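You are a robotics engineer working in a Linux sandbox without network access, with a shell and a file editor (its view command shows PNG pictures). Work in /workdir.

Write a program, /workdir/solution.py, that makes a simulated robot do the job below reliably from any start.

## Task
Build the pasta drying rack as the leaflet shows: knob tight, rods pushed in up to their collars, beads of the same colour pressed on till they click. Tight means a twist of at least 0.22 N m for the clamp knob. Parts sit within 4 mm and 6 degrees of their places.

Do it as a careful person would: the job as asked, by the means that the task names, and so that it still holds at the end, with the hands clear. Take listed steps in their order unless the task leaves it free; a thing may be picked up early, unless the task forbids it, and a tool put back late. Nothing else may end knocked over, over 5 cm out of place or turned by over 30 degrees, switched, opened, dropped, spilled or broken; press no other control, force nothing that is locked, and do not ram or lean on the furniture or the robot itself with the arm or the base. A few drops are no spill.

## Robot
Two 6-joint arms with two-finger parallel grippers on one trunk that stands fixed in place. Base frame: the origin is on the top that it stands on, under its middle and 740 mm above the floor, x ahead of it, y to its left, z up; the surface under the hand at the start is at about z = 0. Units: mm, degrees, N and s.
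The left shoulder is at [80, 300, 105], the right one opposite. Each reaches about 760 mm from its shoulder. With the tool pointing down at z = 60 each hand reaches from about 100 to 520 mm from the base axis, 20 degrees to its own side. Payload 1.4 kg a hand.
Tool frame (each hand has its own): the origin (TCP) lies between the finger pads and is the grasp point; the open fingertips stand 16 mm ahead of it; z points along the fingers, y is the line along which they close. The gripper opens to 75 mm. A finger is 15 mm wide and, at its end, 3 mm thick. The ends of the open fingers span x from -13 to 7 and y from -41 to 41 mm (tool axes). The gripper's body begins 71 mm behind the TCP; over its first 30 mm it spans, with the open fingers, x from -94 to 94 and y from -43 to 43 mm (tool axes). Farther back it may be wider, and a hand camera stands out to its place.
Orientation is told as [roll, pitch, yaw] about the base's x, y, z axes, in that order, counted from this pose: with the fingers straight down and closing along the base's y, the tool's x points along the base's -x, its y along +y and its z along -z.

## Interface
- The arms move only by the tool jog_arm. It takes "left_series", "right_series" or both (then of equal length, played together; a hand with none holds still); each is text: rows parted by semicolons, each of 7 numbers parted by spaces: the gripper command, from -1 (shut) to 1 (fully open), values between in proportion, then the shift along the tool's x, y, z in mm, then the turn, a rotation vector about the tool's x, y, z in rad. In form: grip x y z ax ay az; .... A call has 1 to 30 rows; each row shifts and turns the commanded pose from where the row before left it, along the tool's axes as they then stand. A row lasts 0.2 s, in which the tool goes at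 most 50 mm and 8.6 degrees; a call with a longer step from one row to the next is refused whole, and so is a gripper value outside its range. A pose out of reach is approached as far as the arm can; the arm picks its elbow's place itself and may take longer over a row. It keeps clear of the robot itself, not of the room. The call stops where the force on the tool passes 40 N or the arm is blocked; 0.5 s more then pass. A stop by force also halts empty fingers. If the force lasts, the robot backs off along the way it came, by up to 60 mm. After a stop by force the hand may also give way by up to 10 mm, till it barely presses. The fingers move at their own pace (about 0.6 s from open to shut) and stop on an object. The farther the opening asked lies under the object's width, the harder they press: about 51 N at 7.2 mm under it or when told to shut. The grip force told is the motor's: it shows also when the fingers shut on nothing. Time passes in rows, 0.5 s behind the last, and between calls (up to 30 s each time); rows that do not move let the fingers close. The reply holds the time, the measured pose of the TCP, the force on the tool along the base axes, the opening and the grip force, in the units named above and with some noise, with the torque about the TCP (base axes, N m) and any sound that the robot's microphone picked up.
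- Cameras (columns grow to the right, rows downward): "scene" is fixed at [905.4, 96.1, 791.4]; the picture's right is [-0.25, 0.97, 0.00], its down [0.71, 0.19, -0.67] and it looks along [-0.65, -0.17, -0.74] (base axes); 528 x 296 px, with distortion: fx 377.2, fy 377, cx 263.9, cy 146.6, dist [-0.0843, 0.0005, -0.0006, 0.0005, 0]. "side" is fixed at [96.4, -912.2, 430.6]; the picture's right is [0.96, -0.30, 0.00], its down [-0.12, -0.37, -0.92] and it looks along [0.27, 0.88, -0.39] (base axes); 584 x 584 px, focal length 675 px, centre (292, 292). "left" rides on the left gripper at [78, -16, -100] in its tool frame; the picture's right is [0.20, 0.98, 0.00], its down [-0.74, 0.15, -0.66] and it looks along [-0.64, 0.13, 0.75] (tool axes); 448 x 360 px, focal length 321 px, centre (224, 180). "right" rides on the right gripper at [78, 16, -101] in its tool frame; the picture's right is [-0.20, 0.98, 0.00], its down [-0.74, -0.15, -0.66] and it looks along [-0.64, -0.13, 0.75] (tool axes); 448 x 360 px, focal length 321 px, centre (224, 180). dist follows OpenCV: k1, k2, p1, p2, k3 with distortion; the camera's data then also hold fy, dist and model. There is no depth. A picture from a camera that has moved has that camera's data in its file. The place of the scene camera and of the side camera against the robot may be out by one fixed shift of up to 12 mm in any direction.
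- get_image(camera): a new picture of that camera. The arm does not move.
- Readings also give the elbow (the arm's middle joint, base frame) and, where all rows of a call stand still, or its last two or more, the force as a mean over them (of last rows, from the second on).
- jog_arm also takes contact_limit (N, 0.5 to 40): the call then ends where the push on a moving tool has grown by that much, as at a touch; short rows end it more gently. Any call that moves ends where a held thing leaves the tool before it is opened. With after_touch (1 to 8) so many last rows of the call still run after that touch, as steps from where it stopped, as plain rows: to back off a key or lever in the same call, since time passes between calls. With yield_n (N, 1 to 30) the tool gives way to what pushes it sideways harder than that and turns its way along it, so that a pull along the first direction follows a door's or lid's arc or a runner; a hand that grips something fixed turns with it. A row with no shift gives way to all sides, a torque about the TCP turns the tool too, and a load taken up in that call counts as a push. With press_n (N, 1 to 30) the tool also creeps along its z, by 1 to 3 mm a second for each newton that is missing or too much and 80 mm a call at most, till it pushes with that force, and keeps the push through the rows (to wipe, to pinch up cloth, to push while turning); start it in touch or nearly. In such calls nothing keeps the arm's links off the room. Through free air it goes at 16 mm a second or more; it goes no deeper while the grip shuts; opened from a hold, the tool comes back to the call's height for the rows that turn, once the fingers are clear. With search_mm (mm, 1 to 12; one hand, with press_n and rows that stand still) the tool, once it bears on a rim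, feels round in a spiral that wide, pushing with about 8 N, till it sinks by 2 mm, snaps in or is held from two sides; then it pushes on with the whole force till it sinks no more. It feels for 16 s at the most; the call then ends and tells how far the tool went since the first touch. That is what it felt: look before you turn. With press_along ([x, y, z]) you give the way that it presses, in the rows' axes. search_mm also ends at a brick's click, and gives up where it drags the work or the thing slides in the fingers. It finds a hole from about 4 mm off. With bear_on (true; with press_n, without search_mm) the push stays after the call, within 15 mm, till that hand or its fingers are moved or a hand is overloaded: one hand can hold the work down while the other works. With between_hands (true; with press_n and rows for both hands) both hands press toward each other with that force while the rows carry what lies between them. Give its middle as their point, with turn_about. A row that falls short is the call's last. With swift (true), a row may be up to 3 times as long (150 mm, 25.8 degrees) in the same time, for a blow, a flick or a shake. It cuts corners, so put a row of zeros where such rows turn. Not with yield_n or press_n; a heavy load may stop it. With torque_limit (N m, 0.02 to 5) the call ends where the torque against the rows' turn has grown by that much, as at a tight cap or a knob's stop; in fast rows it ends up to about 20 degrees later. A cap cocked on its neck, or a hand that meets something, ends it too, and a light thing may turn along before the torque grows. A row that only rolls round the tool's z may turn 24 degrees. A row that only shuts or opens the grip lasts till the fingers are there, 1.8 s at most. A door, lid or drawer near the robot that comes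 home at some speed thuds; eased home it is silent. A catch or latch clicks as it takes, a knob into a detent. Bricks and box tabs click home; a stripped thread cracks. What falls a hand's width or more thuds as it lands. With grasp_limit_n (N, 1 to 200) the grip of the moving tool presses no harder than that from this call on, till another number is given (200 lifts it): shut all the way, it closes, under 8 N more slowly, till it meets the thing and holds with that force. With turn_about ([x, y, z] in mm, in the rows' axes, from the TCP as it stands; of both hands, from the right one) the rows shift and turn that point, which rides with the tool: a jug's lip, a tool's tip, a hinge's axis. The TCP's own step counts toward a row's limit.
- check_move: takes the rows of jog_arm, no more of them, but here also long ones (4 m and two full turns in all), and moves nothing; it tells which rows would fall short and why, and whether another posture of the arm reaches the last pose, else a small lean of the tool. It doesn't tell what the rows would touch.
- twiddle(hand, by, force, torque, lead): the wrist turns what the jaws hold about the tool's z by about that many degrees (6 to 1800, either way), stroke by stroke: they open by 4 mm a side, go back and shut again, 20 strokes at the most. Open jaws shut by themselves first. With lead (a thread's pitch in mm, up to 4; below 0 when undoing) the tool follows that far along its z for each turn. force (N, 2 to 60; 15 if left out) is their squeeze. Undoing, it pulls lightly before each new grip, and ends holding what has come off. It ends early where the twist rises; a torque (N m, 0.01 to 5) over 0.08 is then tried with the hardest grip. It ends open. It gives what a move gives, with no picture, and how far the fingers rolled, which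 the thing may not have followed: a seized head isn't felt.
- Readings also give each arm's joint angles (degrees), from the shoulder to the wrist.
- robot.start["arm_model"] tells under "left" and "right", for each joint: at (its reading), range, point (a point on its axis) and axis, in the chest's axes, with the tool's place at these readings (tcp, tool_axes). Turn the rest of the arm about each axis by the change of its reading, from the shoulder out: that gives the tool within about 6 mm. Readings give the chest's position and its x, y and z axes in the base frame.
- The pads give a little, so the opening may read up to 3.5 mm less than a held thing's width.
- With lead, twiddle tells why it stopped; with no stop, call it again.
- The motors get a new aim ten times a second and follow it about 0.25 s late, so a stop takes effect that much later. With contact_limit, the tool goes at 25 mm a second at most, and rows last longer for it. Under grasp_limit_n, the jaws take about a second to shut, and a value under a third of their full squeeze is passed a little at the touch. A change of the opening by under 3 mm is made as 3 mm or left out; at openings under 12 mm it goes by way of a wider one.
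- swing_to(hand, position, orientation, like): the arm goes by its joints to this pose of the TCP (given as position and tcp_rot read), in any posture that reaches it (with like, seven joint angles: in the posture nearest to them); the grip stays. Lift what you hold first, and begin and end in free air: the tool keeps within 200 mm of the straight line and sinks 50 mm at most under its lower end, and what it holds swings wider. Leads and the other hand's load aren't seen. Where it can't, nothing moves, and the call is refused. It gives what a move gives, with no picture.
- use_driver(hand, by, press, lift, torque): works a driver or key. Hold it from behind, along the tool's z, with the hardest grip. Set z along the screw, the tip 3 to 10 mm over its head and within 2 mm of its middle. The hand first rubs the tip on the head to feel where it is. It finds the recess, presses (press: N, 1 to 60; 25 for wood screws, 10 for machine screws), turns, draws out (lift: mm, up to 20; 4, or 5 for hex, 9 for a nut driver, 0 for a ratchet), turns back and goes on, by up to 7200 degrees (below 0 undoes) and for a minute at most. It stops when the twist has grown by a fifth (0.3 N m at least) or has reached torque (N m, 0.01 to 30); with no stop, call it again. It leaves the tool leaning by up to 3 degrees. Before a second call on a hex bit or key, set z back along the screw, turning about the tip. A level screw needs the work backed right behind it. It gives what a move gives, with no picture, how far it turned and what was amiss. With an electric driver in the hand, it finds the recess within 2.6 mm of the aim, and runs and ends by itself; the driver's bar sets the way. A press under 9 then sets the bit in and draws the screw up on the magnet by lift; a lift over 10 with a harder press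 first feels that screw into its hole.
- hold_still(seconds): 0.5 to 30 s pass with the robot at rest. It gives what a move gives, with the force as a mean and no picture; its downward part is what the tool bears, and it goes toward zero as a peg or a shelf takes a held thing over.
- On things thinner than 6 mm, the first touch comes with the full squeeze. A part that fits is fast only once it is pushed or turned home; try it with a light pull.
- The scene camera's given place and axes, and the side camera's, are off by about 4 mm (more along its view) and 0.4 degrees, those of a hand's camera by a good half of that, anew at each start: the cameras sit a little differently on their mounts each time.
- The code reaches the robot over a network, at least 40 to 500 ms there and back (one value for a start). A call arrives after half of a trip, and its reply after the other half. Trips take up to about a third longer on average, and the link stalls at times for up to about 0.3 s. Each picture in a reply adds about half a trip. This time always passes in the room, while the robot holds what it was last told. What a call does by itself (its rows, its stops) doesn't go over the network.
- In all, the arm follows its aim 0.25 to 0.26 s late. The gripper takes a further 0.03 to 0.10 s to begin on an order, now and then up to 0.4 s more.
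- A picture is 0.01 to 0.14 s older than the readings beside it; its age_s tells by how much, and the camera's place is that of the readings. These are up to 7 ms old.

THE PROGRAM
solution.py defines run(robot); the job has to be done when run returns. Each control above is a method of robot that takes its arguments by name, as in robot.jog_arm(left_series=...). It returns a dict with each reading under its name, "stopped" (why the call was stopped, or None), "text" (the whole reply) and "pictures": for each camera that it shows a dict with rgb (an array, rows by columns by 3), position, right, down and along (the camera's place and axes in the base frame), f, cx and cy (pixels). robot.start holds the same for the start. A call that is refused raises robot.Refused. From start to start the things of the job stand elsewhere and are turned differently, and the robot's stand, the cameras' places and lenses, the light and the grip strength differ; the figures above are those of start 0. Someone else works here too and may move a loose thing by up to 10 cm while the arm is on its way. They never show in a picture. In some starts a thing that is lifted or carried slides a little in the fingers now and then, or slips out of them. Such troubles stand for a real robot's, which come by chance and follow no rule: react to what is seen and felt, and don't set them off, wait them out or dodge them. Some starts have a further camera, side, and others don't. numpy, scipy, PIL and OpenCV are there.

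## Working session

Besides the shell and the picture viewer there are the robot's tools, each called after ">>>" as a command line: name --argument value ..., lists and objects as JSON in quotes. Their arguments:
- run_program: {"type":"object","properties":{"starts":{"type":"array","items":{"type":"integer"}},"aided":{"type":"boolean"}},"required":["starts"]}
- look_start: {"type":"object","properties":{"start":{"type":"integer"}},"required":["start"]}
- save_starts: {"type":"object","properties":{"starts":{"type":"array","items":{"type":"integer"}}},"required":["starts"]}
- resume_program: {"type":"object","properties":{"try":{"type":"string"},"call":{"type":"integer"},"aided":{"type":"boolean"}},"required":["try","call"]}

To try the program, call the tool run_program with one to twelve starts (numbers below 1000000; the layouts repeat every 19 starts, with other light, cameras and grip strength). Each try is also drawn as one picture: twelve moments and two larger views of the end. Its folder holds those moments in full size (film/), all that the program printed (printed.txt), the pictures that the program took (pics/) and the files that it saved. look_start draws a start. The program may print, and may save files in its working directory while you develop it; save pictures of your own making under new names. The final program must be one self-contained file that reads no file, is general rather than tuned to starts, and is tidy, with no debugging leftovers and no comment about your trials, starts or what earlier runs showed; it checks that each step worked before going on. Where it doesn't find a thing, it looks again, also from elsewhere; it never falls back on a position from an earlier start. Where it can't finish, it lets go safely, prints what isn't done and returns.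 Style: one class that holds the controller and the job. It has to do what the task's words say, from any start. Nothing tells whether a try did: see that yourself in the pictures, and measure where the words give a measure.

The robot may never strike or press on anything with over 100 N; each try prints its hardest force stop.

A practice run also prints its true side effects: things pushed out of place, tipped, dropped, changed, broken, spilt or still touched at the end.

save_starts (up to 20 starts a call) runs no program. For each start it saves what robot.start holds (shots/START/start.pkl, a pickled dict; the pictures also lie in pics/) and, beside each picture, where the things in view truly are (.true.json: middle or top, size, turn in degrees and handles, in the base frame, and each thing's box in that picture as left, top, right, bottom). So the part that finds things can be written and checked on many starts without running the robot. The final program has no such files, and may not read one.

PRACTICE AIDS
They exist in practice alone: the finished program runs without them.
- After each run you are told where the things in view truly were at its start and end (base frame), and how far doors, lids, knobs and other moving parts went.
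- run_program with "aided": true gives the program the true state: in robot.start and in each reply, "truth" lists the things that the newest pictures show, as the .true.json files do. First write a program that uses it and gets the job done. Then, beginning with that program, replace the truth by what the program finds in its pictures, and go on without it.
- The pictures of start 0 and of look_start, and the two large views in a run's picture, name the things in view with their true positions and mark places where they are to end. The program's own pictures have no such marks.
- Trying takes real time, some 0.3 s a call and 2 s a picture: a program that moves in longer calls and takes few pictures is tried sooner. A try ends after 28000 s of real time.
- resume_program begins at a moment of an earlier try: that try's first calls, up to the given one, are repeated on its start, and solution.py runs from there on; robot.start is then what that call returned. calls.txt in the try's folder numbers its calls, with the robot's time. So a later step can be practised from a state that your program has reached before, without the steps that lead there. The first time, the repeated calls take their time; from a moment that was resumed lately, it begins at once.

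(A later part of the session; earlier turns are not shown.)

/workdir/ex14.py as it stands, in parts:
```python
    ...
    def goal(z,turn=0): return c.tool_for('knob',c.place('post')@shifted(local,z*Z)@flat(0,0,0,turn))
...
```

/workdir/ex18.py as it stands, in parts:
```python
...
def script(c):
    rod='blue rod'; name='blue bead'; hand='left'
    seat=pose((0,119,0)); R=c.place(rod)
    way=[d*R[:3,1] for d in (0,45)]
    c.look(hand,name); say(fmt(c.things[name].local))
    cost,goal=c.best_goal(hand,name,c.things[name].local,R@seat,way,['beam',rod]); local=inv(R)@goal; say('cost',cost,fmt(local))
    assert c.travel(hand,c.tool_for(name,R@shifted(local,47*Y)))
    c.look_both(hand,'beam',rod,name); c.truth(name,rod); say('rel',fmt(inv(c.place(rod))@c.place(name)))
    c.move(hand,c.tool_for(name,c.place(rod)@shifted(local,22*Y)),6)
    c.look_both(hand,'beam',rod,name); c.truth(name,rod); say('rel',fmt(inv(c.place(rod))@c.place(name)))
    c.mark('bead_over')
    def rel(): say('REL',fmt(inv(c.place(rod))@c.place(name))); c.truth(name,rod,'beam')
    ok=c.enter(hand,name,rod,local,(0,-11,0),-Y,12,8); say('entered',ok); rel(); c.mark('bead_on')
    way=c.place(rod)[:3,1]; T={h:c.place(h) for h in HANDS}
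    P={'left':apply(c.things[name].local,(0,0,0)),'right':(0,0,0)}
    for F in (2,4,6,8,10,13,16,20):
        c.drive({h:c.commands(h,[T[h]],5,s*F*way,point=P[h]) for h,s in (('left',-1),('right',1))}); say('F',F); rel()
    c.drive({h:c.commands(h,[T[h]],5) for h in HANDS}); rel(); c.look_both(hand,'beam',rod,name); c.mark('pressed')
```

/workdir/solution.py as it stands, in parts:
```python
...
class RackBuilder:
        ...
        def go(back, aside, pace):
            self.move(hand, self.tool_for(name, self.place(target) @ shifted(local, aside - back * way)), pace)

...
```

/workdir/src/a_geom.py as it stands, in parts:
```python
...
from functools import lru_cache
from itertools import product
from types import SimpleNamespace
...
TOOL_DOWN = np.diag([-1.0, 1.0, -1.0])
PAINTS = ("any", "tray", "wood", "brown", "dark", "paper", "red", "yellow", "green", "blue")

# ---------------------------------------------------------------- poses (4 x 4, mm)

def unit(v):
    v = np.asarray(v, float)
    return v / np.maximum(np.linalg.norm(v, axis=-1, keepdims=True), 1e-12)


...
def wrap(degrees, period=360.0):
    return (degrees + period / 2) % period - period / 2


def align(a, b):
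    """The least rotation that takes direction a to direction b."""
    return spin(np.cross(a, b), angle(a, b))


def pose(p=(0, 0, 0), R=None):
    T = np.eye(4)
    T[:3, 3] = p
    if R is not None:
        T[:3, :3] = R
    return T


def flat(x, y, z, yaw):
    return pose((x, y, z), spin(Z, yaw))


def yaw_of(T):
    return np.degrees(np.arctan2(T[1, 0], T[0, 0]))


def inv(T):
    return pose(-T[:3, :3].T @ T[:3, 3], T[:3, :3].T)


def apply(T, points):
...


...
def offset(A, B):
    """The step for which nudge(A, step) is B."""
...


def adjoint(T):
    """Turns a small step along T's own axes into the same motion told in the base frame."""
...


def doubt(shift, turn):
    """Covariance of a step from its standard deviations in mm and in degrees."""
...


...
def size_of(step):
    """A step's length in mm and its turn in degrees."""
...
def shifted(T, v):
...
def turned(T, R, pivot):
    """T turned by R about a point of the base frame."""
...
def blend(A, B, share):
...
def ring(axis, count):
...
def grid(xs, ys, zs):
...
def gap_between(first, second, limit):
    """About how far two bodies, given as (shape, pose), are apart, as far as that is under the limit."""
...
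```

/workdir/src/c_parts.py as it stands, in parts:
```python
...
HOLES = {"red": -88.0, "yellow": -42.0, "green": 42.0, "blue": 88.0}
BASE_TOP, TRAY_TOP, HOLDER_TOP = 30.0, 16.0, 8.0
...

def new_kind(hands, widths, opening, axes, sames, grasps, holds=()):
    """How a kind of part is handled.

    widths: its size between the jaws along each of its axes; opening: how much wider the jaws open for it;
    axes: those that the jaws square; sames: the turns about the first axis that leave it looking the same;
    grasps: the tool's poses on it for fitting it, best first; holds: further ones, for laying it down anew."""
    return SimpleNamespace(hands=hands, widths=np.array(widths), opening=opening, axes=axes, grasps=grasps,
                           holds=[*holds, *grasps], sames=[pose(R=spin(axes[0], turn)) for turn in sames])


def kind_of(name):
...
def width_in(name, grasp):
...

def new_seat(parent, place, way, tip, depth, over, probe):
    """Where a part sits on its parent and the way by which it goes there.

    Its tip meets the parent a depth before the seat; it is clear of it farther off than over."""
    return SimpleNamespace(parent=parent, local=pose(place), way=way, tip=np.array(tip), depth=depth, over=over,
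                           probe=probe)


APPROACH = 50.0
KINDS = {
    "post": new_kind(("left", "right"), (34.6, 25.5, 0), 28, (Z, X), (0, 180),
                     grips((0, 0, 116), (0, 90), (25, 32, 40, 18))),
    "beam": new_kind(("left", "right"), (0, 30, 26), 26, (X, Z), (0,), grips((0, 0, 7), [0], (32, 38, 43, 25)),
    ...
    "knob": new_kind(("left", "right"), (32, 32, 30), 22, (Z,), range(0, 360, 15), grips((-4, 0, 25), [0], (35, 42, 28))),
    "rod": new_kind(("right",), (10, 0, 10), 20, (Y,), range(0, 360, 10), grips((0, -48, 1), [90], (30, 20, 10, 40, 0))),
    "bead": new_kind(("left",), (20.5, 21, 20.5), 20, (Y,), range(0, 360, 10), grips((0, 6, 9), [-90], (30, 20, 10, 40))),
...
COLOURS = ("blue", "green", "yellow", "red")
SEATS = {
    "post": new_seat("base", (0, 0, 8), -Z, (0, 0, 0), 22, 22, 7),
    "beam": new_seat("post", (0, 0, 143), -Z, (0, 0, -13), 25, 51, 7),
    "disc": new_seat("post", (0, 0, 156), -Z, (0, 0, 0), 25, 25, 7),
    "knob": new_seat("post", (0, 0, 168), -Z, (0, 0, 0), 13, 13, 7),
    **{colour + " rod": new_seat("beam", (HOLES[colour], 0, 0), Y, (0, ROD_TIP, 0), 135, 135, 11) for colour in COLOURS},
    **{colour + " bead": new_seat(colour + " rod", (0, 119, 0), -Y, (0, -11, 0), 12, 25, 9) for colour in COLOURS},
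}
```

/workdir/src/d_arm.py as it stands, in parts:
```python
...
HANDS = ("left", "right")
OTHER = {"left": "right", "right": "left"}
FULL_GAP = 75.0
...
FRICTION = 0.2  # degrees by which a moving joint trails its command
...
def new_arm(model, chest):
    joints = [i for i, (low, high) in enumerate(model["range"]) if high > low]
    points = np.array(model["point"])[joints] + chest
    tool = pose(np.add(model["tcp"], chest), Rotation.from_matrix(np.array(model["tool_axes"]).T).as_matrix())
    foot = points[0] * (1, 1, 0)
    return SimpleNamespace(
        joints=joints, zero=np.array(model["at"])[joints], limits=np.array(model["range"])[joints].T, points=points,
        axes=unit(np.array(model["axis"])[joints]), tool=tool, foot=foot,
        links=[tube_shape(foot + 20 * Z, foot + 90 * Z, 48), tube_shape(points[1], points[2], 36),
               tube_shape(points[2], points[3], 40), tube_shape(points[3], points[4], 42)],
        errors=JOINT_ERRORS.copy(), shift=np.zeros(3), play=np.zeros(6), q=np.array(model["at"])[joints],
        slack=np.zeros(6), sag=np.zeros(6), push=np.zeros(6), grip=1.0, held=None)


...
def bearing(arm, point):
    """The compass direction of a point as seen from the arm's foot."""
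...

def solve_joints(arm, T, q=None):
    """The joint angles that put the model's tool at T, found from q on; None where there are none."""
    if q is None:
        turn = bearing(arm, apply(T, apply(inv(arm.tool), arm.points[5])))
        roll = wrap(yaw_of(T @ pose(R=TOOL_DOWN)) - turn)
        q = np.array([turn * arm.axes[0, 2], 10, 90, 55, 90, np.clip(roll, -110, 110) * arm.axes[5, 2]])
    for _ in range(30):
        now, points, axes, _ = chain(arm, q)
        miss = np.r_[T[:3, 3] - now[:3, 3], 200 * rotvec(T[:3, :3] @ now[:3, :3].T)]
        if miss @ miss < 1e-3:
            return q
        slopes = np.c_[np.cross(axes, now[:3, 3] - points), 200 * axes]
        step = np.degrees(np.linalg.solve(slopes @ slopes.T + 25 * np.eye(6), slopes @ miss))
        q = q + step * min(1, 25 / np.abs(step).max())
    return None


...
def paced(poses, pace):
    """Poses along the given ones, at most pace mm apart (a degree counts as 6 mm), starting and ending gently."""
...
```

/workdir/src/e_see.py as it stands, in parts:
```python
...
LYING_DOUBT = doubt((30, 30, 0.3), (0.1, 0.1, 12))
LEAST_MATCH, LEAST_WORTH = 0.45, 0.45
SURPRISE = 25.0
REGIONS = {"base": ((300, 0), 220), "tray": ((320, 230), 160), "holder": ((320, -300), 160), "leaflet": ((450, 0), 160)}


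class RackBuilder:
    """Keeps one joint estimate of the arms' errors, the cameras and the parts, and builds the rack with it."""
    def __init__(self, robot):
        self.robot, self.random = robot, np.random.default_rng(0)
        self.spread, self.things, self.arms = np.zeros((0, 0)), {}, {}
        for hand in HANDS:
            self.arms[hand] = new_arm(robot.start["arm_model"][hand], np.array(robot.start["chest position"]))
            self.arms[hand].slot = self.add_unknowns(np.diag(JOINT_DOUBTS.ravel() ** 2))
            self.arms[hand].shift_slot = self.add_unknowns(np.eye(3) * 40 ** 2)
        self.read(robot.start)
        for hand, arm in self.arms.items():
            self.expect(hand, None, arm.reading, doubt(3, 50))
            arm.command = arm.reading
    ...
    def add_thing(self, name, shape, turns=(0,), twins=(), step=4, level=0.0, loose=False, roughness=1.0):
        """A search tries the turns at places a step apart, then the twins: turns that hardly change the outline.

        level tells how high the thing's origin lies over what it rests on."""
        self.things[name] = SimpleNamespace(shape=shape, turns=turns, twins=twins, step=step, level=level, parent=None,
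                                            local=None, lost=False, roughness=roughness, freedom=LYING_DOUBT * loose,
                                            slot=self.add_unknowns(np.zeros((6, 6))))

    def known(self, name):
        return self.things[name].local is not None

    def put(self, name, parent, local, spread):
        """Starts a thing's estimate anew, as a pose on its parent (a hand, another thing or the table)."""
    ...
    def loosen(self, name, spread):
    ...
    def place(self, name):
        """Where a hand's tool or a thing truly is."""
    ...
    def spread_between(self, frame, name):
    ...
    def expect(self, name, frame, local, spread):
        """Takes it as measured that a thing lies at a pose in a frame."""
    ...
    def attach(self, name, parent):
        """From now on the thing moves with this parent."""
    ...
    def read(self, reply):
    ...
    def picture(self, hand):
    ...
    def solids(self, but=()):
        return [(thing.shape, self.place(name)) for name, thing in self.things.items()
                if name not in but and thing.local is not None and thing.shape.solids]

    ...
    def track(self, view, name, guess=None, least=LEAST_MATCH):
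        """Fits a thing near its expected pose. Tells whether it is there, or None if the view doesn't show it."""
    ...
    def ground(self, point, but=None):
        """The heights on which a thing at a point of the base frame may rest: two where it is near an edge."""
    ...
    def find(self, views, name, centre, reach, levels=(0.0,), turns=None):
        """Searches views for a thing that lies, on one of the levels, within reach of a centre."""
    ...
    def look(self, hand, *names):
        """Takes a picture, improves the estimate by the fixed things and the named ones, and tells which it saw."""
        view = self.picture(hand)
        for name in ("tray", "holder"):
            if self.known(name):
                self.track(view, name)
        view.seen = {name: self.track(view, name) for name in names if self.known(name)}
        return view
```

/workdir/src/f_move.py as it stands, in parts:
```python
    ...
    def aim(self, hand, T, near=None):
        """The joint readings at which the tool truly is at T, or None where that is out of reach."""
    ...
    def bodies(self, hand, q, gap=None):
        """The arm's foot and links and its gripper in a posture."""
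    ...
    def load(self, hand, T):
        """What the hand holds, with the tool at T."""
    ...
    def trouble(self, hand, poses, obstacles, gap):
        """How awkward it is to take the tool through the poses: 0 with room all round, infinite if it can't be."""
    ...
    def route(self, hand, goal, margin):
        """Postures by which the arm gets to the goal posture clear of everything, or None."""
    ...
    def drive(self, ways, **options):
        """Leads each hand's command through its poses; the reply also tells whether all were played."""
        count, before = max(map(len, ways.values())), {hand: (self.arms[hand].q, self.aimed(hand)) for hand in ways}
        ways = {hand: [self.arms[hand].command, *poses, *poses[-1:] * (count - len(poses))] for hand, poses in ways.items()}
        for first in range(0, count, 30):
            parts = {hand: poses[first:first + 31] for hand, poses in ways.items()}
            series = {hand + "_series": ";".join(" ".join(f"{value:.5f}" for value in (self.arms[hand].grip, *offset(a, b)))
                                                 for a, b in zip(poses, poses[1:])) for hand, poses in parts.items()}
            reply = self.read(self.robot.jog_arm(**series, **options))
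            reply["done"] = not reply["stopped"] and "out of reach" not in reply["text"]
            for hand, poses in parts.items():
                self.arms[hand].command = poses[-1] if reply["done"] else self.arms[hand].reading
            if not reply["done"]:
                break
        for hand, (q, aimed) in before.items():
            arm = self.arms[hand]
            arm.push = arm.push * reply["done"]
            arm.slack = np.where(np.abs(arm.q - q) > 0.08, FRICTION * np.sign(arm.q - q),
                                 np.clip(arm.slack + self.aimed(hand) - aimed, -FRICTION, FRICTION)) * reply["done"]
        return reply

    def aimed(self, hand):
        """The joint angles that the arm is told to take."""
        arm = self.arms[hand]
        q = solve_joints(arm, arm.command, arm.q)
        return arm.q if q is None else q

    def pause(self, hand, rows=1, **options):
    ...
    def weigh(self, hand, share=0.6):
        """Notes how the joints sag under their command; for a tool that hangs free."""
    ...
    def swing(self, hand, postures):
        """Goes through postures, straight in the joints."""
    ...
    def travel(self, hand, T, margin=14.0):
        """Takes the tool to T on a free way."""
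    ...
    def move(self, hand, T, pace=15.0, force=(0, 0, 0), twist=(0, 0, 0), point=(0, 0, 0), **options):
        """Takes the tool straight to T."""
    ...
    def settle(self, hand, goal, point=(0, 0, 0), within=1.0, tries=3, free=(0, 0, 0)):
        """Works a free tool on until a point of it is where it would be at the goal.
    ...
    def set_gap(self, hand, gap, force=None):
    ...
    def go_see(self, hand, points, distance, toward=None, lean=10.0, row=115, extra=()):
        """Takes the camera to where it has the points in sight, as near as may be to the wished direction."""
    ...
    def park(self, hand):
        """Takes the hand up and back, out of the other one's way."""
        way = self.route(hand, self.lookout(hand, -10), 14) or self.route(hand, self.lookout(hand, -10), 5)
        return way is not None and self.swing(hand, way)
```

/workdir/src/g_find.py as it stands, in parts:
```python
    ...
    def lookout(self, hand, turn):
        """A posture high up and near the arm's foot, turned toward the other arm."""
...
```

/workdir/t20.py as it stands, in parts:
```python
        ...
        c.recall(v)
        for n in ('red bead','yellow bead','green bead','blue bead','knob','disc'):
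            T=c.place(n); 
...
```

```bash
cd /workdir && python3 - <<'EOF'
s=open('src/a_geom.py').read()
s=s.replace('''# ---------------------------------------------------------------- poses (4 x 4, mm)
''','''def need(condition, complaint):
    """Ends the present attempt at a step unless the condition holds."""
    if not condition:
        raise RuntimeError(complaint)


# ---------------------------------------------------------------- poses (4 x 4, mm)
''')
open('src/a_geom.py','w').write(s)

s=open('src/d_arm.py').read()
s=s.replace("grip=1.0, held=None)","grip=1.0, held=None, width=0.0)")
s=s.replace('''def solve_joints(''','''def heading_of(T):
    return yaw_of(T @ pose(R=TOOL_DOWN))


def strain(arm, T):
    """A quick rating of a tool pose: low with level jaws and fingers that point down and away from the arm's foot."""
    if T[2, 2] > 0.3 or abs(T[2, 1]) > 0.8:
        return np.inf
    return 12 * abs(T[2, 1]) + abs(wrap(heading_of(T) - bearing(arm, T[:3, 3]))) / 30


def solve_joints(''')
s=s.replace("roll = wrap(yaw_of(T @ pose(R=TOOL_DOWN)) - turn)","roll = wrap(heading_of(T) - turn)")
open('src/d_arm.py','w').write(s)

s=open('src/e_see.py').read()
s=s.replace("self.spread, self.things, self.arms = np.zeros((0, 0)), {}, {}","self.spread, self.things, self.arms, self.fitted = np.zeros((0, 0)), {}, {}, set()")
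s=s.replace('''        return self.things[name].local is not None
''','''        return self.things[name].local is not None and not self.things[name].lost
''')
s=s.replace("if name not in but and thing.local is not None and thing.shape.solids]","if name not in but and self.known(name) and thing.shape.solids]")
s=s.replace('''        view.seen = {name: self.track(view, name) for name in names if self.known(name)}
        return view
''','''        return {name: self.known(name) and self.track(view, name) for name in dict.fromkeys(names)}
''')
open('src/e_see.py','w').write(s)

s=open('src/f_move.py').read()
s=s.replace('''FRICTION, FRICTION)) * reply["done"]
        return reply
''','''FRICTION, FRICTION)) * reply["done"]
        for arm in self.arms.values():
            if arm.held and arm.gap < arm.width - 4:
                name, arm.held = arm.held, None
                self.attach(name, SEATS[name].parent if name in self.fitted else None)
                self.things[name].lost = name not in self.fitted
                need(False, f"the {name} slipped out of the fingers")
        return reply
''')
s=s.replace('''        way = self.route(hand, self.lookout(hand, -10), 14) or self.route(hand, self.lookout(hand, -10), 5)
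        return way is not None and self.swing(hand, way)''','''        goal = self.lookout(hand, -10)
        if np.abs(goal - self.arms[hand].q).max() > 5:
            way = self.route(hand, goal, 14) or self.route(hand, goal, 5)
            need(way and self.swing(hand, way), f"the {hand} hand found no way back")''')
open('src/f_move.py','w').write(s)
EOF
cat > src/h_hands.py <<'EOF'

    # ------------------------------------------------------------ choosing grasps

    def handiest(self, hand, ways, obstacles, gap, limit):
        """Of several ways, each a list of the tool's poses, the cost and the number of the easiest under a limit."""
        best = (limit, None)
        for cost, i in sorted((strain(self.arms[hand], way[0]), i) for i, way in enumerate(ways)):
            if cost >= best[0]:
                break
            best = min(best, (cost + self.trouble(hand, ways[i], obstacles, gap), i), key=lambda choice: choice[0])
        return best

    def best_seat(self, hand, name, grasp, limit=np.inf, parent=None, obstacles=None):
        """Of the seated poses that look the same, the cost of the easiest for a part held so, and that pose."""
        seat = SEATS[name]
        parent = self.place(seat.parent) if parent is None else parent
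        if obstacles is None:
            obstacles = self.obstacles(hand, [name, OTHER[hand], seat.parent, "beam", "disc"])
        seats = [seat.local @ same for same in kind_of(name).sames]
        ways = [[parent @ shifted(local, -back * seat.way) @ grasp for back in np.linspace(0, seat.over + HOVER, 3)]
                for local in seats]
        cost, i = self.handiest(hand, ways, obstacles, width_in(name, grasp) + 6, limit)
        return (np.inf, None) if i is None else (cost, seats[i])

    def best_reach(self, hand, name, lying, grasp, limit=np.inf):
        """Of the grasps that are alike on a part that lies so, the cost of the easiest, and that grasp."""
        kind = kind_of(name)
        tools = [lying @ same @ grasp for same in kind.sames]
        ways = [[T, T @ pose(-APPROACH / 2 * Z), T @ pose(-APPROACH * Z), shifted(T, LIFT * Z)] for T in tools]
        obstacles = self.obstacles(hand, [name, OTHER[hand]])
        cost, i = self.handiest(hand, ways, obstacles, width_in(name, grasp) + kind.opening, limit)
        return (np.inf, None) if i is None else (cost, kind.sames[i] @ grasp)

    def plan_grasp(self, name):
        """The hand and the tool's pose on a part by which it is best taken from where it lies to its seat."""
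        kind, best = kind_of(name), (MOST_TROUBLE, None, None)
        for (rank, grasp), hand in product(enumerate(kind.grasps), kind.hands):
            cost = 0.7 * rank + 2 * kind.hands.index(hand)
            cost += self.best_seat(hand, name, grasp, best[0] - cost)[0]
            more, grasp = self.best_reach(hand, name, self.place(name), grasp, best[0] - cost)
            if grasp is not None:
                best = (cost + more, hand, grasp)
        return best[1:]

    def free_rests(self, name, near):
        """Poses in which a part could lie on the table or the tray clear of all else, nearest to a point first."""
        thing, others = self.things[name], self.solids([name])
        spots = grid(np.arange(140, 540, 40), np.arange(-400, 401, 40), 0)
        for spot, rest, turn in product(sorted(spots, key=lambda spot: np.linalg.norm(spot - near * (1, 1, 0))),
                                        thing.rests[:1], range(0, 360, 15)):
            T = flat(*spot, turn) @ rest
            corners = apply(T, grid(*np.array([thing.shape.low, thing.shape.high]).T))
            levels = {level for corner in corners for level in self.ground(corner)}
            if levels in ({0}, {TRAY_TOP}):
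                T = shifted(T, levels.pop() * Z)
                if all(gap_between((thing.shape, shifted(T, 25 * Z)), body, 18) >= 18
                       and (body[0].paint == PAINTS.index("tray") or gap_between((thing.shape, T), body, 18) >= 18)
                       for body in others):
                    yield T

    def lay_anew(self, name):
        """Lays a part down so that a hand can then take it to its seat."""
        kind = kind_of(name)
        gives = [(hand, grasp) for hand, grasp in product(kind.hands, kind.grasps)
                 if self.best_seat(hand, name, grasp)[0] < MOST_TROUBLE / 2]
        takes = [(hand, inv(self.things[name].local)) for hand, arm in self.arms.items() if arm.held == name]
        if not takes:
            choices = [(*self.best_reach(hand, name, self.place(name), grasp), hand)
                       for hand, grasp in product(HANDS, kind.holds)]
            takes = [(hand, grasp) for cost, grasp, hand in sorted(choices, key=lambda choice: choice[0])
                     if cost < MOST_TROUBLE / 2]
        need(gives and takes, f"no hand can move the {name}")
        for limit in (8, MOST_TROUBLE / 2):
            for T in self.free_rests(name, self.place(name)[:3, 3]):
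                for hand, grasp in takes:
                    _, laid = self.best_reach(hand, name, T, grasp, limit)
                    if laid is not None:
                        if any(self.best_reach(other, name, T, give, limit)[1] is not None for other, give in gives):
                            if not self.arms[hand].held:
                                self.pick(hand, name, grasp)
                            return self.lay(hand, name, T @ laid @ inv(grasp))
                        break
        need(False, f"there is no room to turn the {name} round")

    # ------------------------------------------------------------ handling

    def take_in_hand(self, hand, name):
        """The jaws have centred the part and squared it."""
        kind, arm, local = kind_of(name), self.arms[hand], inv(self.place(hand)) @ self.place(name)
        for axis in kind.axes:
            direction = local[:3, :3] @ axis
            square = direction * ((0, 1, 0) if abs(direction[1]) > 0.7 else (1, 0, 1))
            local = turned(local, align(direction, square), np.zeros(3))
        spread = adjoint(inv(local))
        self.put(name, hand, shifted(local, -Y * local[1, 3]), spread @ doubt((1.5, 0.3, 1.5), (0.8, 2, 0.8)) @ spread.T)
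        self.things[name].freedom = spread @ doubt((6, 0.5, 6), (1.5, 8, 1.5)) @ spread.T
        arm.held, arm.width = name, arm.gap

    def see_or_lose(self, hand, name):
        """Looks at a part. One that doesn't show where it should be counts as lost, or else the rack under it."""
        if self.look(hand, *self.rack_with(name))[name] is False:
            self.things["base" if name in self.fitted else name].lost = True
            need(False, f"the {name} is not where it was")

    def rack_with(self, name):
        """The things to look at along with a part."""
        return [part for part in ("base", "post", "beam") if name in self.fitted and part in self.fitted] + [name]

    def grip(self, hand, name, grasp):
        """Goes to a part and shuts the jaws on it."""
        arm, width = self.arms[hand], width_in(name, grasp)
        self.set_gap(hand, width + kind_of(name).opening)
        need(self.travel(hand, self.place(name) @ grasp @ pose(-APPROACH * Z)), f"there is no way to the {name}")
        for back in (18, 0):
            self.see_or_lose(hand, name)
            self.weigh(hand)
            self.move(hand, self.place(name) @ grasp @ pose(-back * Z), 8)
        self.settle(hand, self.place(name) @ grasp, within=1.3)
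        self.set_gap(hand, 0)
        if abs(arm.gap - width + 1) > 3.5:
            self.set_gap(hand, width + kind_of(name).opening)
            self.move(hand, self.place(hand) @ pose(-APPROACH * Z), 10)
            self.see_or_lose(hand, name)
            need(False, f"the jaws missed the {name}")
        self.take_in_hand(hand, name)

    def pick(self, hand, name, grasp):
        if not self.arms[OTHER[hand]].held:
            self.park(OTHER[hand])
        self.grip(hand, name, grasp)
        self.move(hand, shifted(self.place(hand), LIFT * Z), 8)
        self.look(hand, name)

    def let_go(self, hand, parent, local, spread):
        """Opens the jaws on a part that now sits on a parent, and draws the tool back along the fingers."""
        arm = self.arms[hand]
        name, arm.held = arm.held, None
        self.put(name, parent, local, spread)
        self.things[name].freedom = LYING_DOUBT * (parent is None)
        self.move(hand, self.place(hand))
        self.set_gap(hand, arm.width + kind_of(name).opening)
        self.move(hand, self.place(hand) @ pose(-45 * Z), 10)

    def tool_for(self, name, T):
        """Where the tool must be for the part in its jaws to be at T."""
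        return T @ inv(self.things[name].local)

    def lay(self, hand, name, T):
        need(self.travel(hand, self.tool_for(name, shifted(T, LIFT * Z))), f"there is no way to lay the {name} down")
        self.look(hand, name)
        self.move(hand, self.tool_for(name, shifted(T, 4 * Z)), 8)
        self.weigh(hand)
        self.move(hand, self.tool_for(name, shifted(T, -2 * Z)), 3)
        self.let_go(hand, None, T, doubt((4, 4, 0.3), (0.1, 0.1, 3)))
        self.see_or_lose(hand, name)

    def fetch(self, name):
        """Gets a part into a hand that can take it to its seat."""
        for hand, arm in self.arms.items():
            if arm.held == name:
                if self.best_seat(hand, name, inv(self.things[name].local))[0] < MOST_TROUBLE:
                    return hand
                self.lay_anew(name)
        self.locate(name)
        if self.plan_grasp(name)[0] is None:
            self.lay_anew(name)
        hand, grasp = self.plan_grasp(name)
        need(hand, f"no hand can take the {name}")
        self.pick(hand, name, grasp)
        return hand
EOF
cat > src/i_fit.py <<'EOF'

    # ------------------------------------------------------------ fitting a part

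    def off_seat(self, name):
        """Where a part's tip is against its seat, in its parent's axes."""
        seat = SEATS[name]
        return apply(inv(self.place(seat.parent)) @ self.place(name), seat.tip) - apply(seat.local, seat.tip)

    def short_of_seat(self, name):
        return -self.off_seat(name) @ SEATS[name].way

    def tool_at(self, name, local, back, aside=0):
        """The tool's pose with its part a length back from the seat."""
        seat = SEATS[name]
        return self.tool_for(name, self.place(seat.parent) @ shifted(local, aside - back * seat.way))

    def bring(self, name):
        """Takes a part to just before its seat. Gives the hand, and the seat as it suits that hand."""
        self.locate("base")
        hand = self.fetch(name)
        _, local = self.best_seat(hand, name, inv(self.things[name].local))
        need(local is not None and self.travel(hand, self.tool_at(name, local, SEATS[name].over + HOVER)),
             f"there is no way to the seat of the {name}")
        return hand, local

    def watch(self, hand, name, local, points, distance, toward, lean):
        """Posts the other hand's camera where it sees points of the parent while the part goes in."""
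        T = self.tool_at(name, local, SEATS[name].depth + 5)
        extra = self.bodies(hand, self.aim(hand, T)) + self.load(hand, T)
        self.set_gap(OTHER[hand], FULL_GAP)
        self.go_see(OTHER[hand], apply(self.place(SEATS[name].parent), points), distance, toward, lean, 125, extra)

    def sight(self, hand, name):
        """Looks at a held part and its parent with both hands' cameras."""
        parent = SEATS[name].parent
        if "knob" in self.fitted:
            self.loosen("beam", RACK_PLAY)
        seen = [self.look(eye, *self.rack_with(parent), name) for eye in (OTHER[hand], hand)]
        if not any(view[parent] for view in seen):
            self.things["base"].lost = True
            need(False, f"the {parent} is not where it was")
        need(any(view[name] for view in seen), f"the {name} does not show in the fingers")

    def advance(self, hand, name, local, aside):
        """Takes a part in, stage by stage, as long as it keeps up with the hand's command."""
        seat = SEATS[name]
        for stage, probe in enumerate(seat.probes):
            self.move(hand, self.tool_at(name, local, seat.depth - probe, aside), 3 if probe < 30 else 8)
            if self.short_of_seat(name) > seat.depth - probe + 4.5:
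                return False
            if probe < 30:
                self.sight(hand, name)
                if self.short_of_seat(name) > seat.depth - probe + 5:
                    return False
            if stage == 0:
                tip, along = adjoint(pose(seat.tip)), np.abs(seat.way @ local[:3, :3])
                self.expect(name, seat.parent, shifted(local, -self.short_of_seat(name) * seat.way),
                            tip @ doubt(0.7 + 50 * along, 50) @ tip.T)
                aside = 0
        return True

    def enter(self, hand, name, local):
        """Finds the way in for a held part. Each miss makes the places around it less likely."""
        seat = SEATS[name]
        across = ring(seat.way, 4)[:2]
        cells = grid(*[np.arange(-6, 6.1, 0.5)] * 2, 0)[:, :2]
        catches = np.exp(-(np.linalg.norm(cells[:, None] - cells, axis=2) / 1.6) ** 2)
        odds = np.ones(len(cells))
        if seat.over > seat.depth:
            self.sight(hand, name)
            self.move(hand, self.tool_at(name, local, seat.depth + 10), 6)
        for attempt in range(14):
            if attempt % 2 == 0:
                self.sight(hand, name)
                self.weigh(hand)
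            slopes = across @ local[:3, :3] @ np.c_[np.eye(3), np.cross(np.eye(3), seat.tip).T]
            spread = slopes @ self.spread_between(seat.parent, name) @ slopes.T + 0.8 ** 2 * np.eye(2)
            prior = (1 + (cells @ np.linalg.inv(spread) * cells).sum(1) / 4) ** -3
            aside = cells[(catches @ (odds * prior)).argmax()] @ across
            for _ in range(3):
                self.move(hand, self.tool_at(name, local, seat.depth + 3.5, aside), 4)
                self.weigh(hand)
                if np.linalg.norm(across @ (self.off_seat(name) - aside)) < 1.2:
                    break
            start = self.off_seat(name)
            if self.advance(hand, name, local, aside):
                return
            tried = across @ (start + self.off_seat(name)) / 2
            odds *= 1 - 0.8 * np.exp(-(np.linalg.norm(cells - tried, axis=1) / 1.4) ** 2)
            self.move(hand, self.tool_at(name, local, seat.depth + 9, aside), 5)
        need(False, f"the {name} found no way in")

    def seat(self, hand, name, local, force):
        """Pushes a part that is in its hole home, checks that it is, and lets go."""
        seat = SEATS[name]
        self.move(hand, self.tool_at(name, local, 0), 5, force * self.place(seat.parent)[:3, :3] @ seat.way)
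        self.sight(hand, name)
        need(self.short_of_seat(name) < 3, f"the {name} did not go home")
        self.fitted.add(name)
        self.release(hand)

    def release(self, hand):
        """Lets go of a fitted part."""
        name = self.arms[hand].held
        self.let_go(hand, SEATS[name].parent, SEATS[name].local, kind_of(name).play)

    def recover(self):
        """After a failed attempt: ends any push, lets go of the rack and draws a loose part off its seat."""
        self.drive({hand: self.commands(hand, [self.place(hand)], 10) for hand in HANDS})
        for hand, arm in self.arms.items():
            name = arm.held
            if name and name not in self.fitted and self.short_of_seat(name) < SEATS[name].over + 5 \
                    and np.linalg.norm(np.cross(self.off_seat(name), SEATS[name].way)) < 25:
                back = SEATS[name].over + HOVER - self.short_of_seat(name)
                self.move(hand, shifted(self.place(hand), -back * self.place(SEATS[name].parent)[:3, :3] @ SEATS[name].way), 6)
        for hand, arm in self.arms.items():
            if arm.held in self.fitted:
                self.release(hand)
EOF
cat > src/j_job.py <<'EOF'

    # ------------------------------------------------------------ the job

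    def side_view(self, hand):
        """The compass direction from which the other hand watches this one's work on the post."""
        return 70 if hand == "left" else -70

    def fit_post(self):
        hand, local = self.bring("post")
        self.watch(hand, "post", local, [(0, 0, 30), (0, 0, 55)], 230, self.side_view(hand), 15)
        self.enter(hand, "post", local)
        self.seat(hand, "post", local, 4)

    def rack_trouble(self, base, limit):
        """How awkward the rest of the job is with the base at a pose; infinite over the limit."""
        obstacles = [(self.things[name].shape, self.place(name)) for name in ("leaflet", "mast") if self.known(name)]
        post = base @ SEATS["post"].local
        beam, total = post @ SEATS["beam"].local, 0
        parents = {"red rod": beam, "red bead": beam @ SEATS["red rod"].local, "blue rod": beam,
                   "blue bead": beam @ SEATS["blue rod"].local, "beam": post}
        for name, parent in parents.items():
            kind, least = kind_of(name), limit - total
            for (rank, grasp), hand in product(enumerate(kind.grasps), kind.hands):
                least = min(least, 0.7 * rank + self.best_seat(hand, name, grasp, least - 0.7 * rank, parent, obstacles)[0])
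            total += least
            if total >= limit - 1e-6:
                return np.inf
        return total

    def slide_way(self, goal):
        """Poses of the base, from where it is to a goal, along which it touches nothing; or None."""
        start, shape = self.place("base"), self.things["base"].shape
        others = self.solids(["base", *self.fitted])

        def room(T):
            return min(gap_between((shape, shifted(T, -2 * Z)), body, 10) for body in others)

        least = min(room(start), 6) - 0.5
        for corner in (blend(start, goal, 0.5), pose(goal[:3, 3], start[:3, :3]), pose(start[:3, 3], goal[:3, :3])):
            way = paced([start, corner, goal], 15)
            if room(goal) > 7 and all(room(T) > least for T in way):
                return way
        return None

    def best_base_way(self):
        """The way to a place where both hands can work on the rack; empty if the base is well enough where it is."""
        start = self.place("base")
        best = (self.rack_trouble(start, GOOD_RACK), [])
        if np.isfinite(best[0]):
            return []
        goals = [flat(x, y, 0, yaw) for x, y, yaw in grid(range(230, 400, 20), range(-90, 31, 20), range(-10, 26, 7))]
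        best = (3 * GOOD_RACK, [])
        for effort, i in sorted((size_of(offset(start, goal)) @ (0.03, 0.05), i) for i, goal in enumerate(goals)):
            if effort + EASIEST_RACK > best[0]:
                break
            way = self.slide_way(goals[i])
            if way:
                best = min(best, (effort + self.rack_trouble(goals[i], best[0] - effort), way), key=lambda choice: choice[0])
        return best[1]

    def drag_base(self, way):
        """Takes the post and slides the base along as much of a way as one grasp allows."""
        kind, post, best = kind_of("post"), self.things["post"].local, (0, 0, None, None)
        for hand, same, (rank, grasp) in product(HANDS, kind.sames, enumerate(kind.grasps)):
            obstacles, cost, count = self.obstacles(hand, ["post", "base", OTHER[hand]]), 0, 0
            if self.trouble(hand, [self.place("post") @ same @ grasp @ pose(-APPROACH * Z)], obstacles, 60) < 8:
                for T in way:
                    cost = max(cost, strain(self.arms[hand], T @ post @ same @ grasp)
                               + self.trouble(hand, [T @ post @ same @ grasp], obstacles, 60))
                    if cost > 8:
                        break
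                    count += 1
            best = max(best, (count, -cost - rank, hand, same @ grasp), key=lambda choice: choice[:2])
        count, _, hand, grasp = best
        need(count, "no hand can move the base")
        self.park(OTHER[hand])
        self.grip(hand, "post", grasp)
        held = inv(self.place("base")) @ self.place(hand)
        for first in range(0, count, 4):
            part = way[first:min(first + 4, count)]
            step = part[-1][:3, 3] - (self.place(hand) @ inv(held))[:3, 3]
            force = DRAG_FORCE * unit(step * (1, 1, 0)) * min(np.linalg.norm(step) / 20, 1) * (first + 4 < count)
            self.drive({hand: self.commands(hand, [T @ held for T in part], 8, force, point=inv(held)[:3, 3])})
        T = self.place(hand) @ inv(held)
        self.put("base", None, flat(*T[:2, 3], 0, yaw_of(T)), doubt((4, 4, 0.3), (0.1, 0.1, 3)))
        self.release(hand)
        self.see_or_lose(hand, "post")

    def place_base(self):
        """Slides the base, where that is needed, till its length points away from the robot and there is room round it."""
        for _ in range(4):
            self.locate("base")
            if abs(wrap(yaw_of(self.place("base")) - 10)) > 90:
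                self.put("base", None, self.place("base") @ flat(0, 0, 0, 180), doubt((2, 2, 0.3), (0.1, 0.1, 1)))
            way = self.best_base_way()
            if not way or (size_of(offset(way[0], way[-1])) < (15, 6)).all():
                return
            self.drag_base(way)

    def fit_on_post(self, name, points):
        hand, local = self.bring(name)
        self.watch(hand, name, local, points, 230, self.side_view(hand), 35)
        self.enter(hand, name, local)
        return hand, local

    def fit_beam(self):
        self.place_base()
        hand, local = self.fit_on_post("beam", [(0, 0, 150), (0, 0, 175)])
        self.seat(hand, "beam", local, 5)

    def fit_disc(self):
        hand, local = self.fit_on_post("disc", [(0, 0, 165), (0, 0, 190)])
        self.seat(hand, "disc", local, 4)

    def fit_knob(self):
        """Sets the knob on the stud; screwing it down is a step of its own."""
        hand, local = self.fit_on_post("knob", [(0, 0, 175), (0, 0, 195)])
        self.move(hand, self.tool_at("knob", local, KNOB_TRAVEL), 5, -4 * Z)
        self.fitted.add("knob")
        self.let_go(hand, "post", shifted(SEATS["knob"].local, KNOB_TRAVEL * Z), doubt((0.3, 0.3, 1), 0.2))

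    def knob_tool(self, yaw):
        return flat(*self.place("knob")[:3, 3], yaw) @ kind_of("knob").grasps[0]

    def knob_stroke(self):
        """The hand with the widest stroke on the knob, and the stroke's compass directions, clockwise."""
        strokes = []
        for hand, arm in self.arms.items():
            obstacles = self.obstacles(hand, [OTHER[hand], "post", "disc", "knob"])
            yaws = bearing(arm, self.place("knob")[:3, 3]) + np.arange(55, -56, -10)
            free = [self.trouble(hand, [self.knob_tool(yaw)], obstacles, 50) < 3 for yaw in yaws]
            strokes += [(hand, [yaw for yaw, _ in run]) for good, run in groupby(zip(yaws, free), lambda entry: entry[1]) if good]
        need(strokes, "no hand can turn the knob")
        return max(strokes, key=lambda stroke: len(stroke[1]))

    def twist_on_knob(self, hand, reply):
        lever = (self.place(hand) - self.place("knob"))[:3, 3] / 1000
        return reply[hand + "_moment"][2] + np.cross(lever, self.arms[hand].force)[2]

    def tighten_knob(self):
        """Turns the knob down stroke by stroke, and from the first resistance on in small steps till it is tight."""
        hand, yaws = self.knob_stroke()
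        arm, knob, snug = self.arms[hand], self.things["knob"], False
        self.set_gap(hand, 48)
        need(self.travel(hand, self.knob_tool(yaws[0]) @ pose(-45 * Z)), "there is no way to the knob")
        for stroke in range(45):
            if stroke % 4 == 0 or snug:
                self.loosen("knob", doubt((0, 0, 0.7), 0))
                self.look(OTHER[hand], "post", "beam", "knob")
                self.see_or_lose(hand, "knob")
            self.move(hand, self.knob_tool(yaws[0]), 10)
            self.settle(hand, self.knob_tool(yaws[0]), within=1.5, tries=1)
            self.set_gap(hand, 0)
            tight = False
            if snug:
                for yaw in np.arange(yaws[0] - 4, yaws[-1], -4):
                    reply = self.move(hand, self.knob_tool(yaw), 20, -5 * Z)
                    tight = self.twist_on_knob(hand, reply) > TIGHT and self.twist_on_knob(hand, self.pause(hand, 3)) > TIGHT
                    if tight:
                        break
            else:
                commands = self.commands(hand, [self.knob_tool(yaw) for yaw in yaws[1:]], 40, -3 * Z * (stroke < 5))
                snug = not self.drive({hand: commands}, torque_limit=0.3)["done"]
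            now = heading_of(self.place(hand))
            sunk = wrap(yaws[0] - now) / 360 * KNOB_PITCH
            knob.local = shifted(knob.local, -min(sunk, max(self.short_of_seat("knob"), 0)) * Z)
            if snug:
                self.move(hand, self.place(hand))
            self.set_gap(hand, 48)
            if tight:
                self.move(hand, self.place(hand) @ pose(-45 * Z), 10)
                self.loosen("beam", RACK_PLAY)
                for eye in HANDS:
                    self.look(eye, "base", "post", "beam", "knob")
                need(self.short_of_seat("knob") < 3, "the knob is stuck above the disc")
                return
            back = [self.knob_tool(yaw) for yaw in yaws[::-1] if wrap(yaw - now) > 0]
            self.drive({hand: self.commands(hand, back or [self.knob_tool(yaws[0])], 45)})
        need(False, "the knob does not get tight")

    def fit_rod(self, colour):
        name, x = colour + " rod", HOLES[colour]
        hand, local = self.bring(name)
        self.watch(hand, name, local, [(x, -55, 0), (x, -90, 0)], 290, -40, 32)
        self.enter(hand, name, local)
        self.seat(hand, name, local, 1)

    def hold_rod(self, name):
        """The right hand takes hold of a rod in the beam."""
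        choices = [(*self.best_reach("right", name, self.place(name), grasp), 0.7 * rank)
                   for rank, grasp in enumerate(kind_of(name).grasps)]
        _, grasp, _ = min(choices, key=lambda choice: choice[0] + choice[2])
        need(grasp is not None, f"the {name} is out of reach")
        self.loosen("beam", RACK_PLAY)
        self.grip("right", name, grasp)
        local = inv(self.place("beam")) @ self.place(name)
        local = pose(SEATS[name].local[:3, 3], align(local[:3, 1], Y) @ local[:3, :3])
        self.expect(name, "beam", local, doubt((0.5, 20, 0.5), (1, 50, 1)))
        return local

    def press_bead(self, name, rod):
        """Presses the bead and its rod together, one in each hand, till it clicks."""
        way, tools = self.place(rod)[:3, 1], {hand: self.place(hand) for hand in HANDS}
        points = {"left": self.things[name].local[:3, 3], "right": np.zeros(3)}
        clicked = False
        for force in (3, 7, 11, 14, 17, 20, 23, 26):
            reply = self.drive({hand: self.commands(hand, [tools[hand]], 5, sign * force * way, point=points[hand])
                                for hand, sign in (("left", -1), ("right", 1))})
            clicked = bool(reply.get("heard"))
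            if clicked or not reply["done"] or max(size_of(offset(tools[hand], self.place(hand)))[0] for hand in HANDS) > 18:
                break
        self.drive({hand: self.commands(hand, [tools[hand]], 8) for hand in HANDS})
        need(clicked, f"the {name} did not click")

    def fit_bead(self, colour):
        name, rod = colour + " bead", colour + " rod"
        hand, local = self.bring(name)
        held = self.hold_rod(rod)
        self.enter(hand, name, local)
        self.press_bead(name, rod)
        self.fitted.add(name)
        self.release(hand)
        self.seat("right", rod, held, 1)

    def attempt(self, step, *arguments):
        """Tries a step several times; gives the last complaint, or None once it has worked."""
        complaint = None
        for _ in range(6):
            try:
                if complaint:
                    self.recover()
                return step(*arguments)
            except (RuntimeError, self.robot.Refused) as error:
                complaint = str(error)
                print("Trouble:", complaint)
        return complaint

    def steps(self):
        return [("survey", self.survey), ("post", self.fit_post), ("beam", self.fit_beam), ("disc", self.fit_disc),
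                ("knob", self.fit_knob), ("knob tight", self.tighten_knob),
                *((colour + " rod", self.fit_rod, colour) for colour in COLOURS),
                *((colour + " bead", self.fit_bead, colour) for colour in COLOURS)]

    def build(self):
        for label, *step in self.steps():
            if self.attempt(*step):
                print("Not done:", label)
                break
        for hand in HANDS:
            self.attempt(self.park, hand)
EOF
python3 - <<'EOF'
s=open('/workdir/src/c_parts.py').read()
s=s.replace("def new_seat(parent, place, way, tip, depth, over, probe):","def new_seat(parent, place, way, tip, depth, over, probes):")
s=s.replace('''it is clear of it farther off than over."""''','''it is clear of it farther off than over.
    It goes in by stages: the probes tell how deep each one ends."""''')
s=s.replace("probe=probe)","probes=probes)")
s=s.replace("22, 22, 7)","22, 22, (8, 22))").replace("25, 51, 7)","25, 51, (8, 25))").replace("25, 25, 7)","25, 25, (8, 25))").replace("13, 13, 7)","13, 13, (8,))")
s=s.replace('''135, 135, 11) for colour in COLOURS}''','''135, 135, (12, 26, 80, 135))
       for colour in COLOURS}''').replace("12, 25, 9)","12, 25, (10,))")
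s=s.replace("APPROACH = 50.0","APPROACH, LIFT, HOVER = 50.0, 30.0, 14.0\nKNOB_TRAVEL, KNOB_PITCH = 7.0, 1.25\nPLAY = doubt(0.4, (0.2, 0.2, 1))")
s=s.replace("sames, grasps, holds=()):","sames, grasps, holds=(), play=PLAY):").replace("holds=[*holds, *grasps], sames","holds=[*holds, *grasps], play=play, sames")
s=s.replace('''(25, 32, 40, 18))),''','''(25, 32, 40, 18)), play=doubt((0.4, 0.4, 0.2), (0.1, 0.1, 1))),''')
s=s.replace('''(30, 20, 10, 40, 0))),''','''(30, 20, 10, 40, 0)),
                    play=doubt((0.3, 1.5, 0.3), 1)),''')
open('/workdir/src/c_parts.py','w').write(s)
s=open('/workdir/src/a_geom.py').read()
s=s.replace("from itertools import product","from itertools import groupby, product")
open('/workdir/src/a_geom.py','w').write(s)
s=open('/workdir/src/e_see.py').read()
s=s.replace("SURPRISE = 25.0\n","SURPRISE = 25.0\nRACK_PLAY = doubt((1.5, 1.5, 0.2), (0.5, 0.5, 0.8))\nMOST_TROUBLE, GOOD_RACK, EASIEST_RACK = 40.0, 20.0, 10.0\nDRAG_FORCE, TIGHT = 4.0, 0.5\n")
s=s.replace("level=level, parent=None,","level=level, parent=None, rests=[pose(level * Z)],")
open('/workdir/src/e_see.py','w').write(s)
s=open('/workdir/src/g_find.py').read()
s+='''
    def locate(self, name):
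        """Searches for a thing whose place isn't known: where it was last, and from there on over the whole table."""
        thing = self.things[name]
        if self.known(name):
            return
        last = self.place(name if thing.local is not None else "tray")
        spots = sorted(grid(range(160, 620, 150), range(-450, 451, 150), 0), key=lambda spot: np.linalg.norm(spot - last[:3, 3]))
        turns = yaw_of(last) + np.arange(-80, 90, 10) if name == "base" else None
        for spot in [last[:3, 3] * (1, 1, 0), *spots]:
            for hand in sorted(HANDS, key=lambda hand: (bool(self.arms[hand].held), np.linalg.norm(self.arms[hand].foot - spot))):
                if self.go_see(hand, spot + 20 * Z, 320, None, 5, 130):
                    view = self.picture(hand)
                    for fixed in ("tray", "holder"):
                        self.track(view, fixed)
                    levels = {level for corner in grid(*[(-130, 0, 130)] * 2, 0) for level in self.ground(spot + corner, name)}
                    if self.find([view], name, spot, 150, [0] if name == "base" else sorted(levels), turns):
                        return
                    break
        need(False, f"the {name} is nowhere to be seen")
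'''
open('/workdir/src/g_find.py','w').write(s)
EOF
./mk.sh
```

```text
1944 solution.py
```

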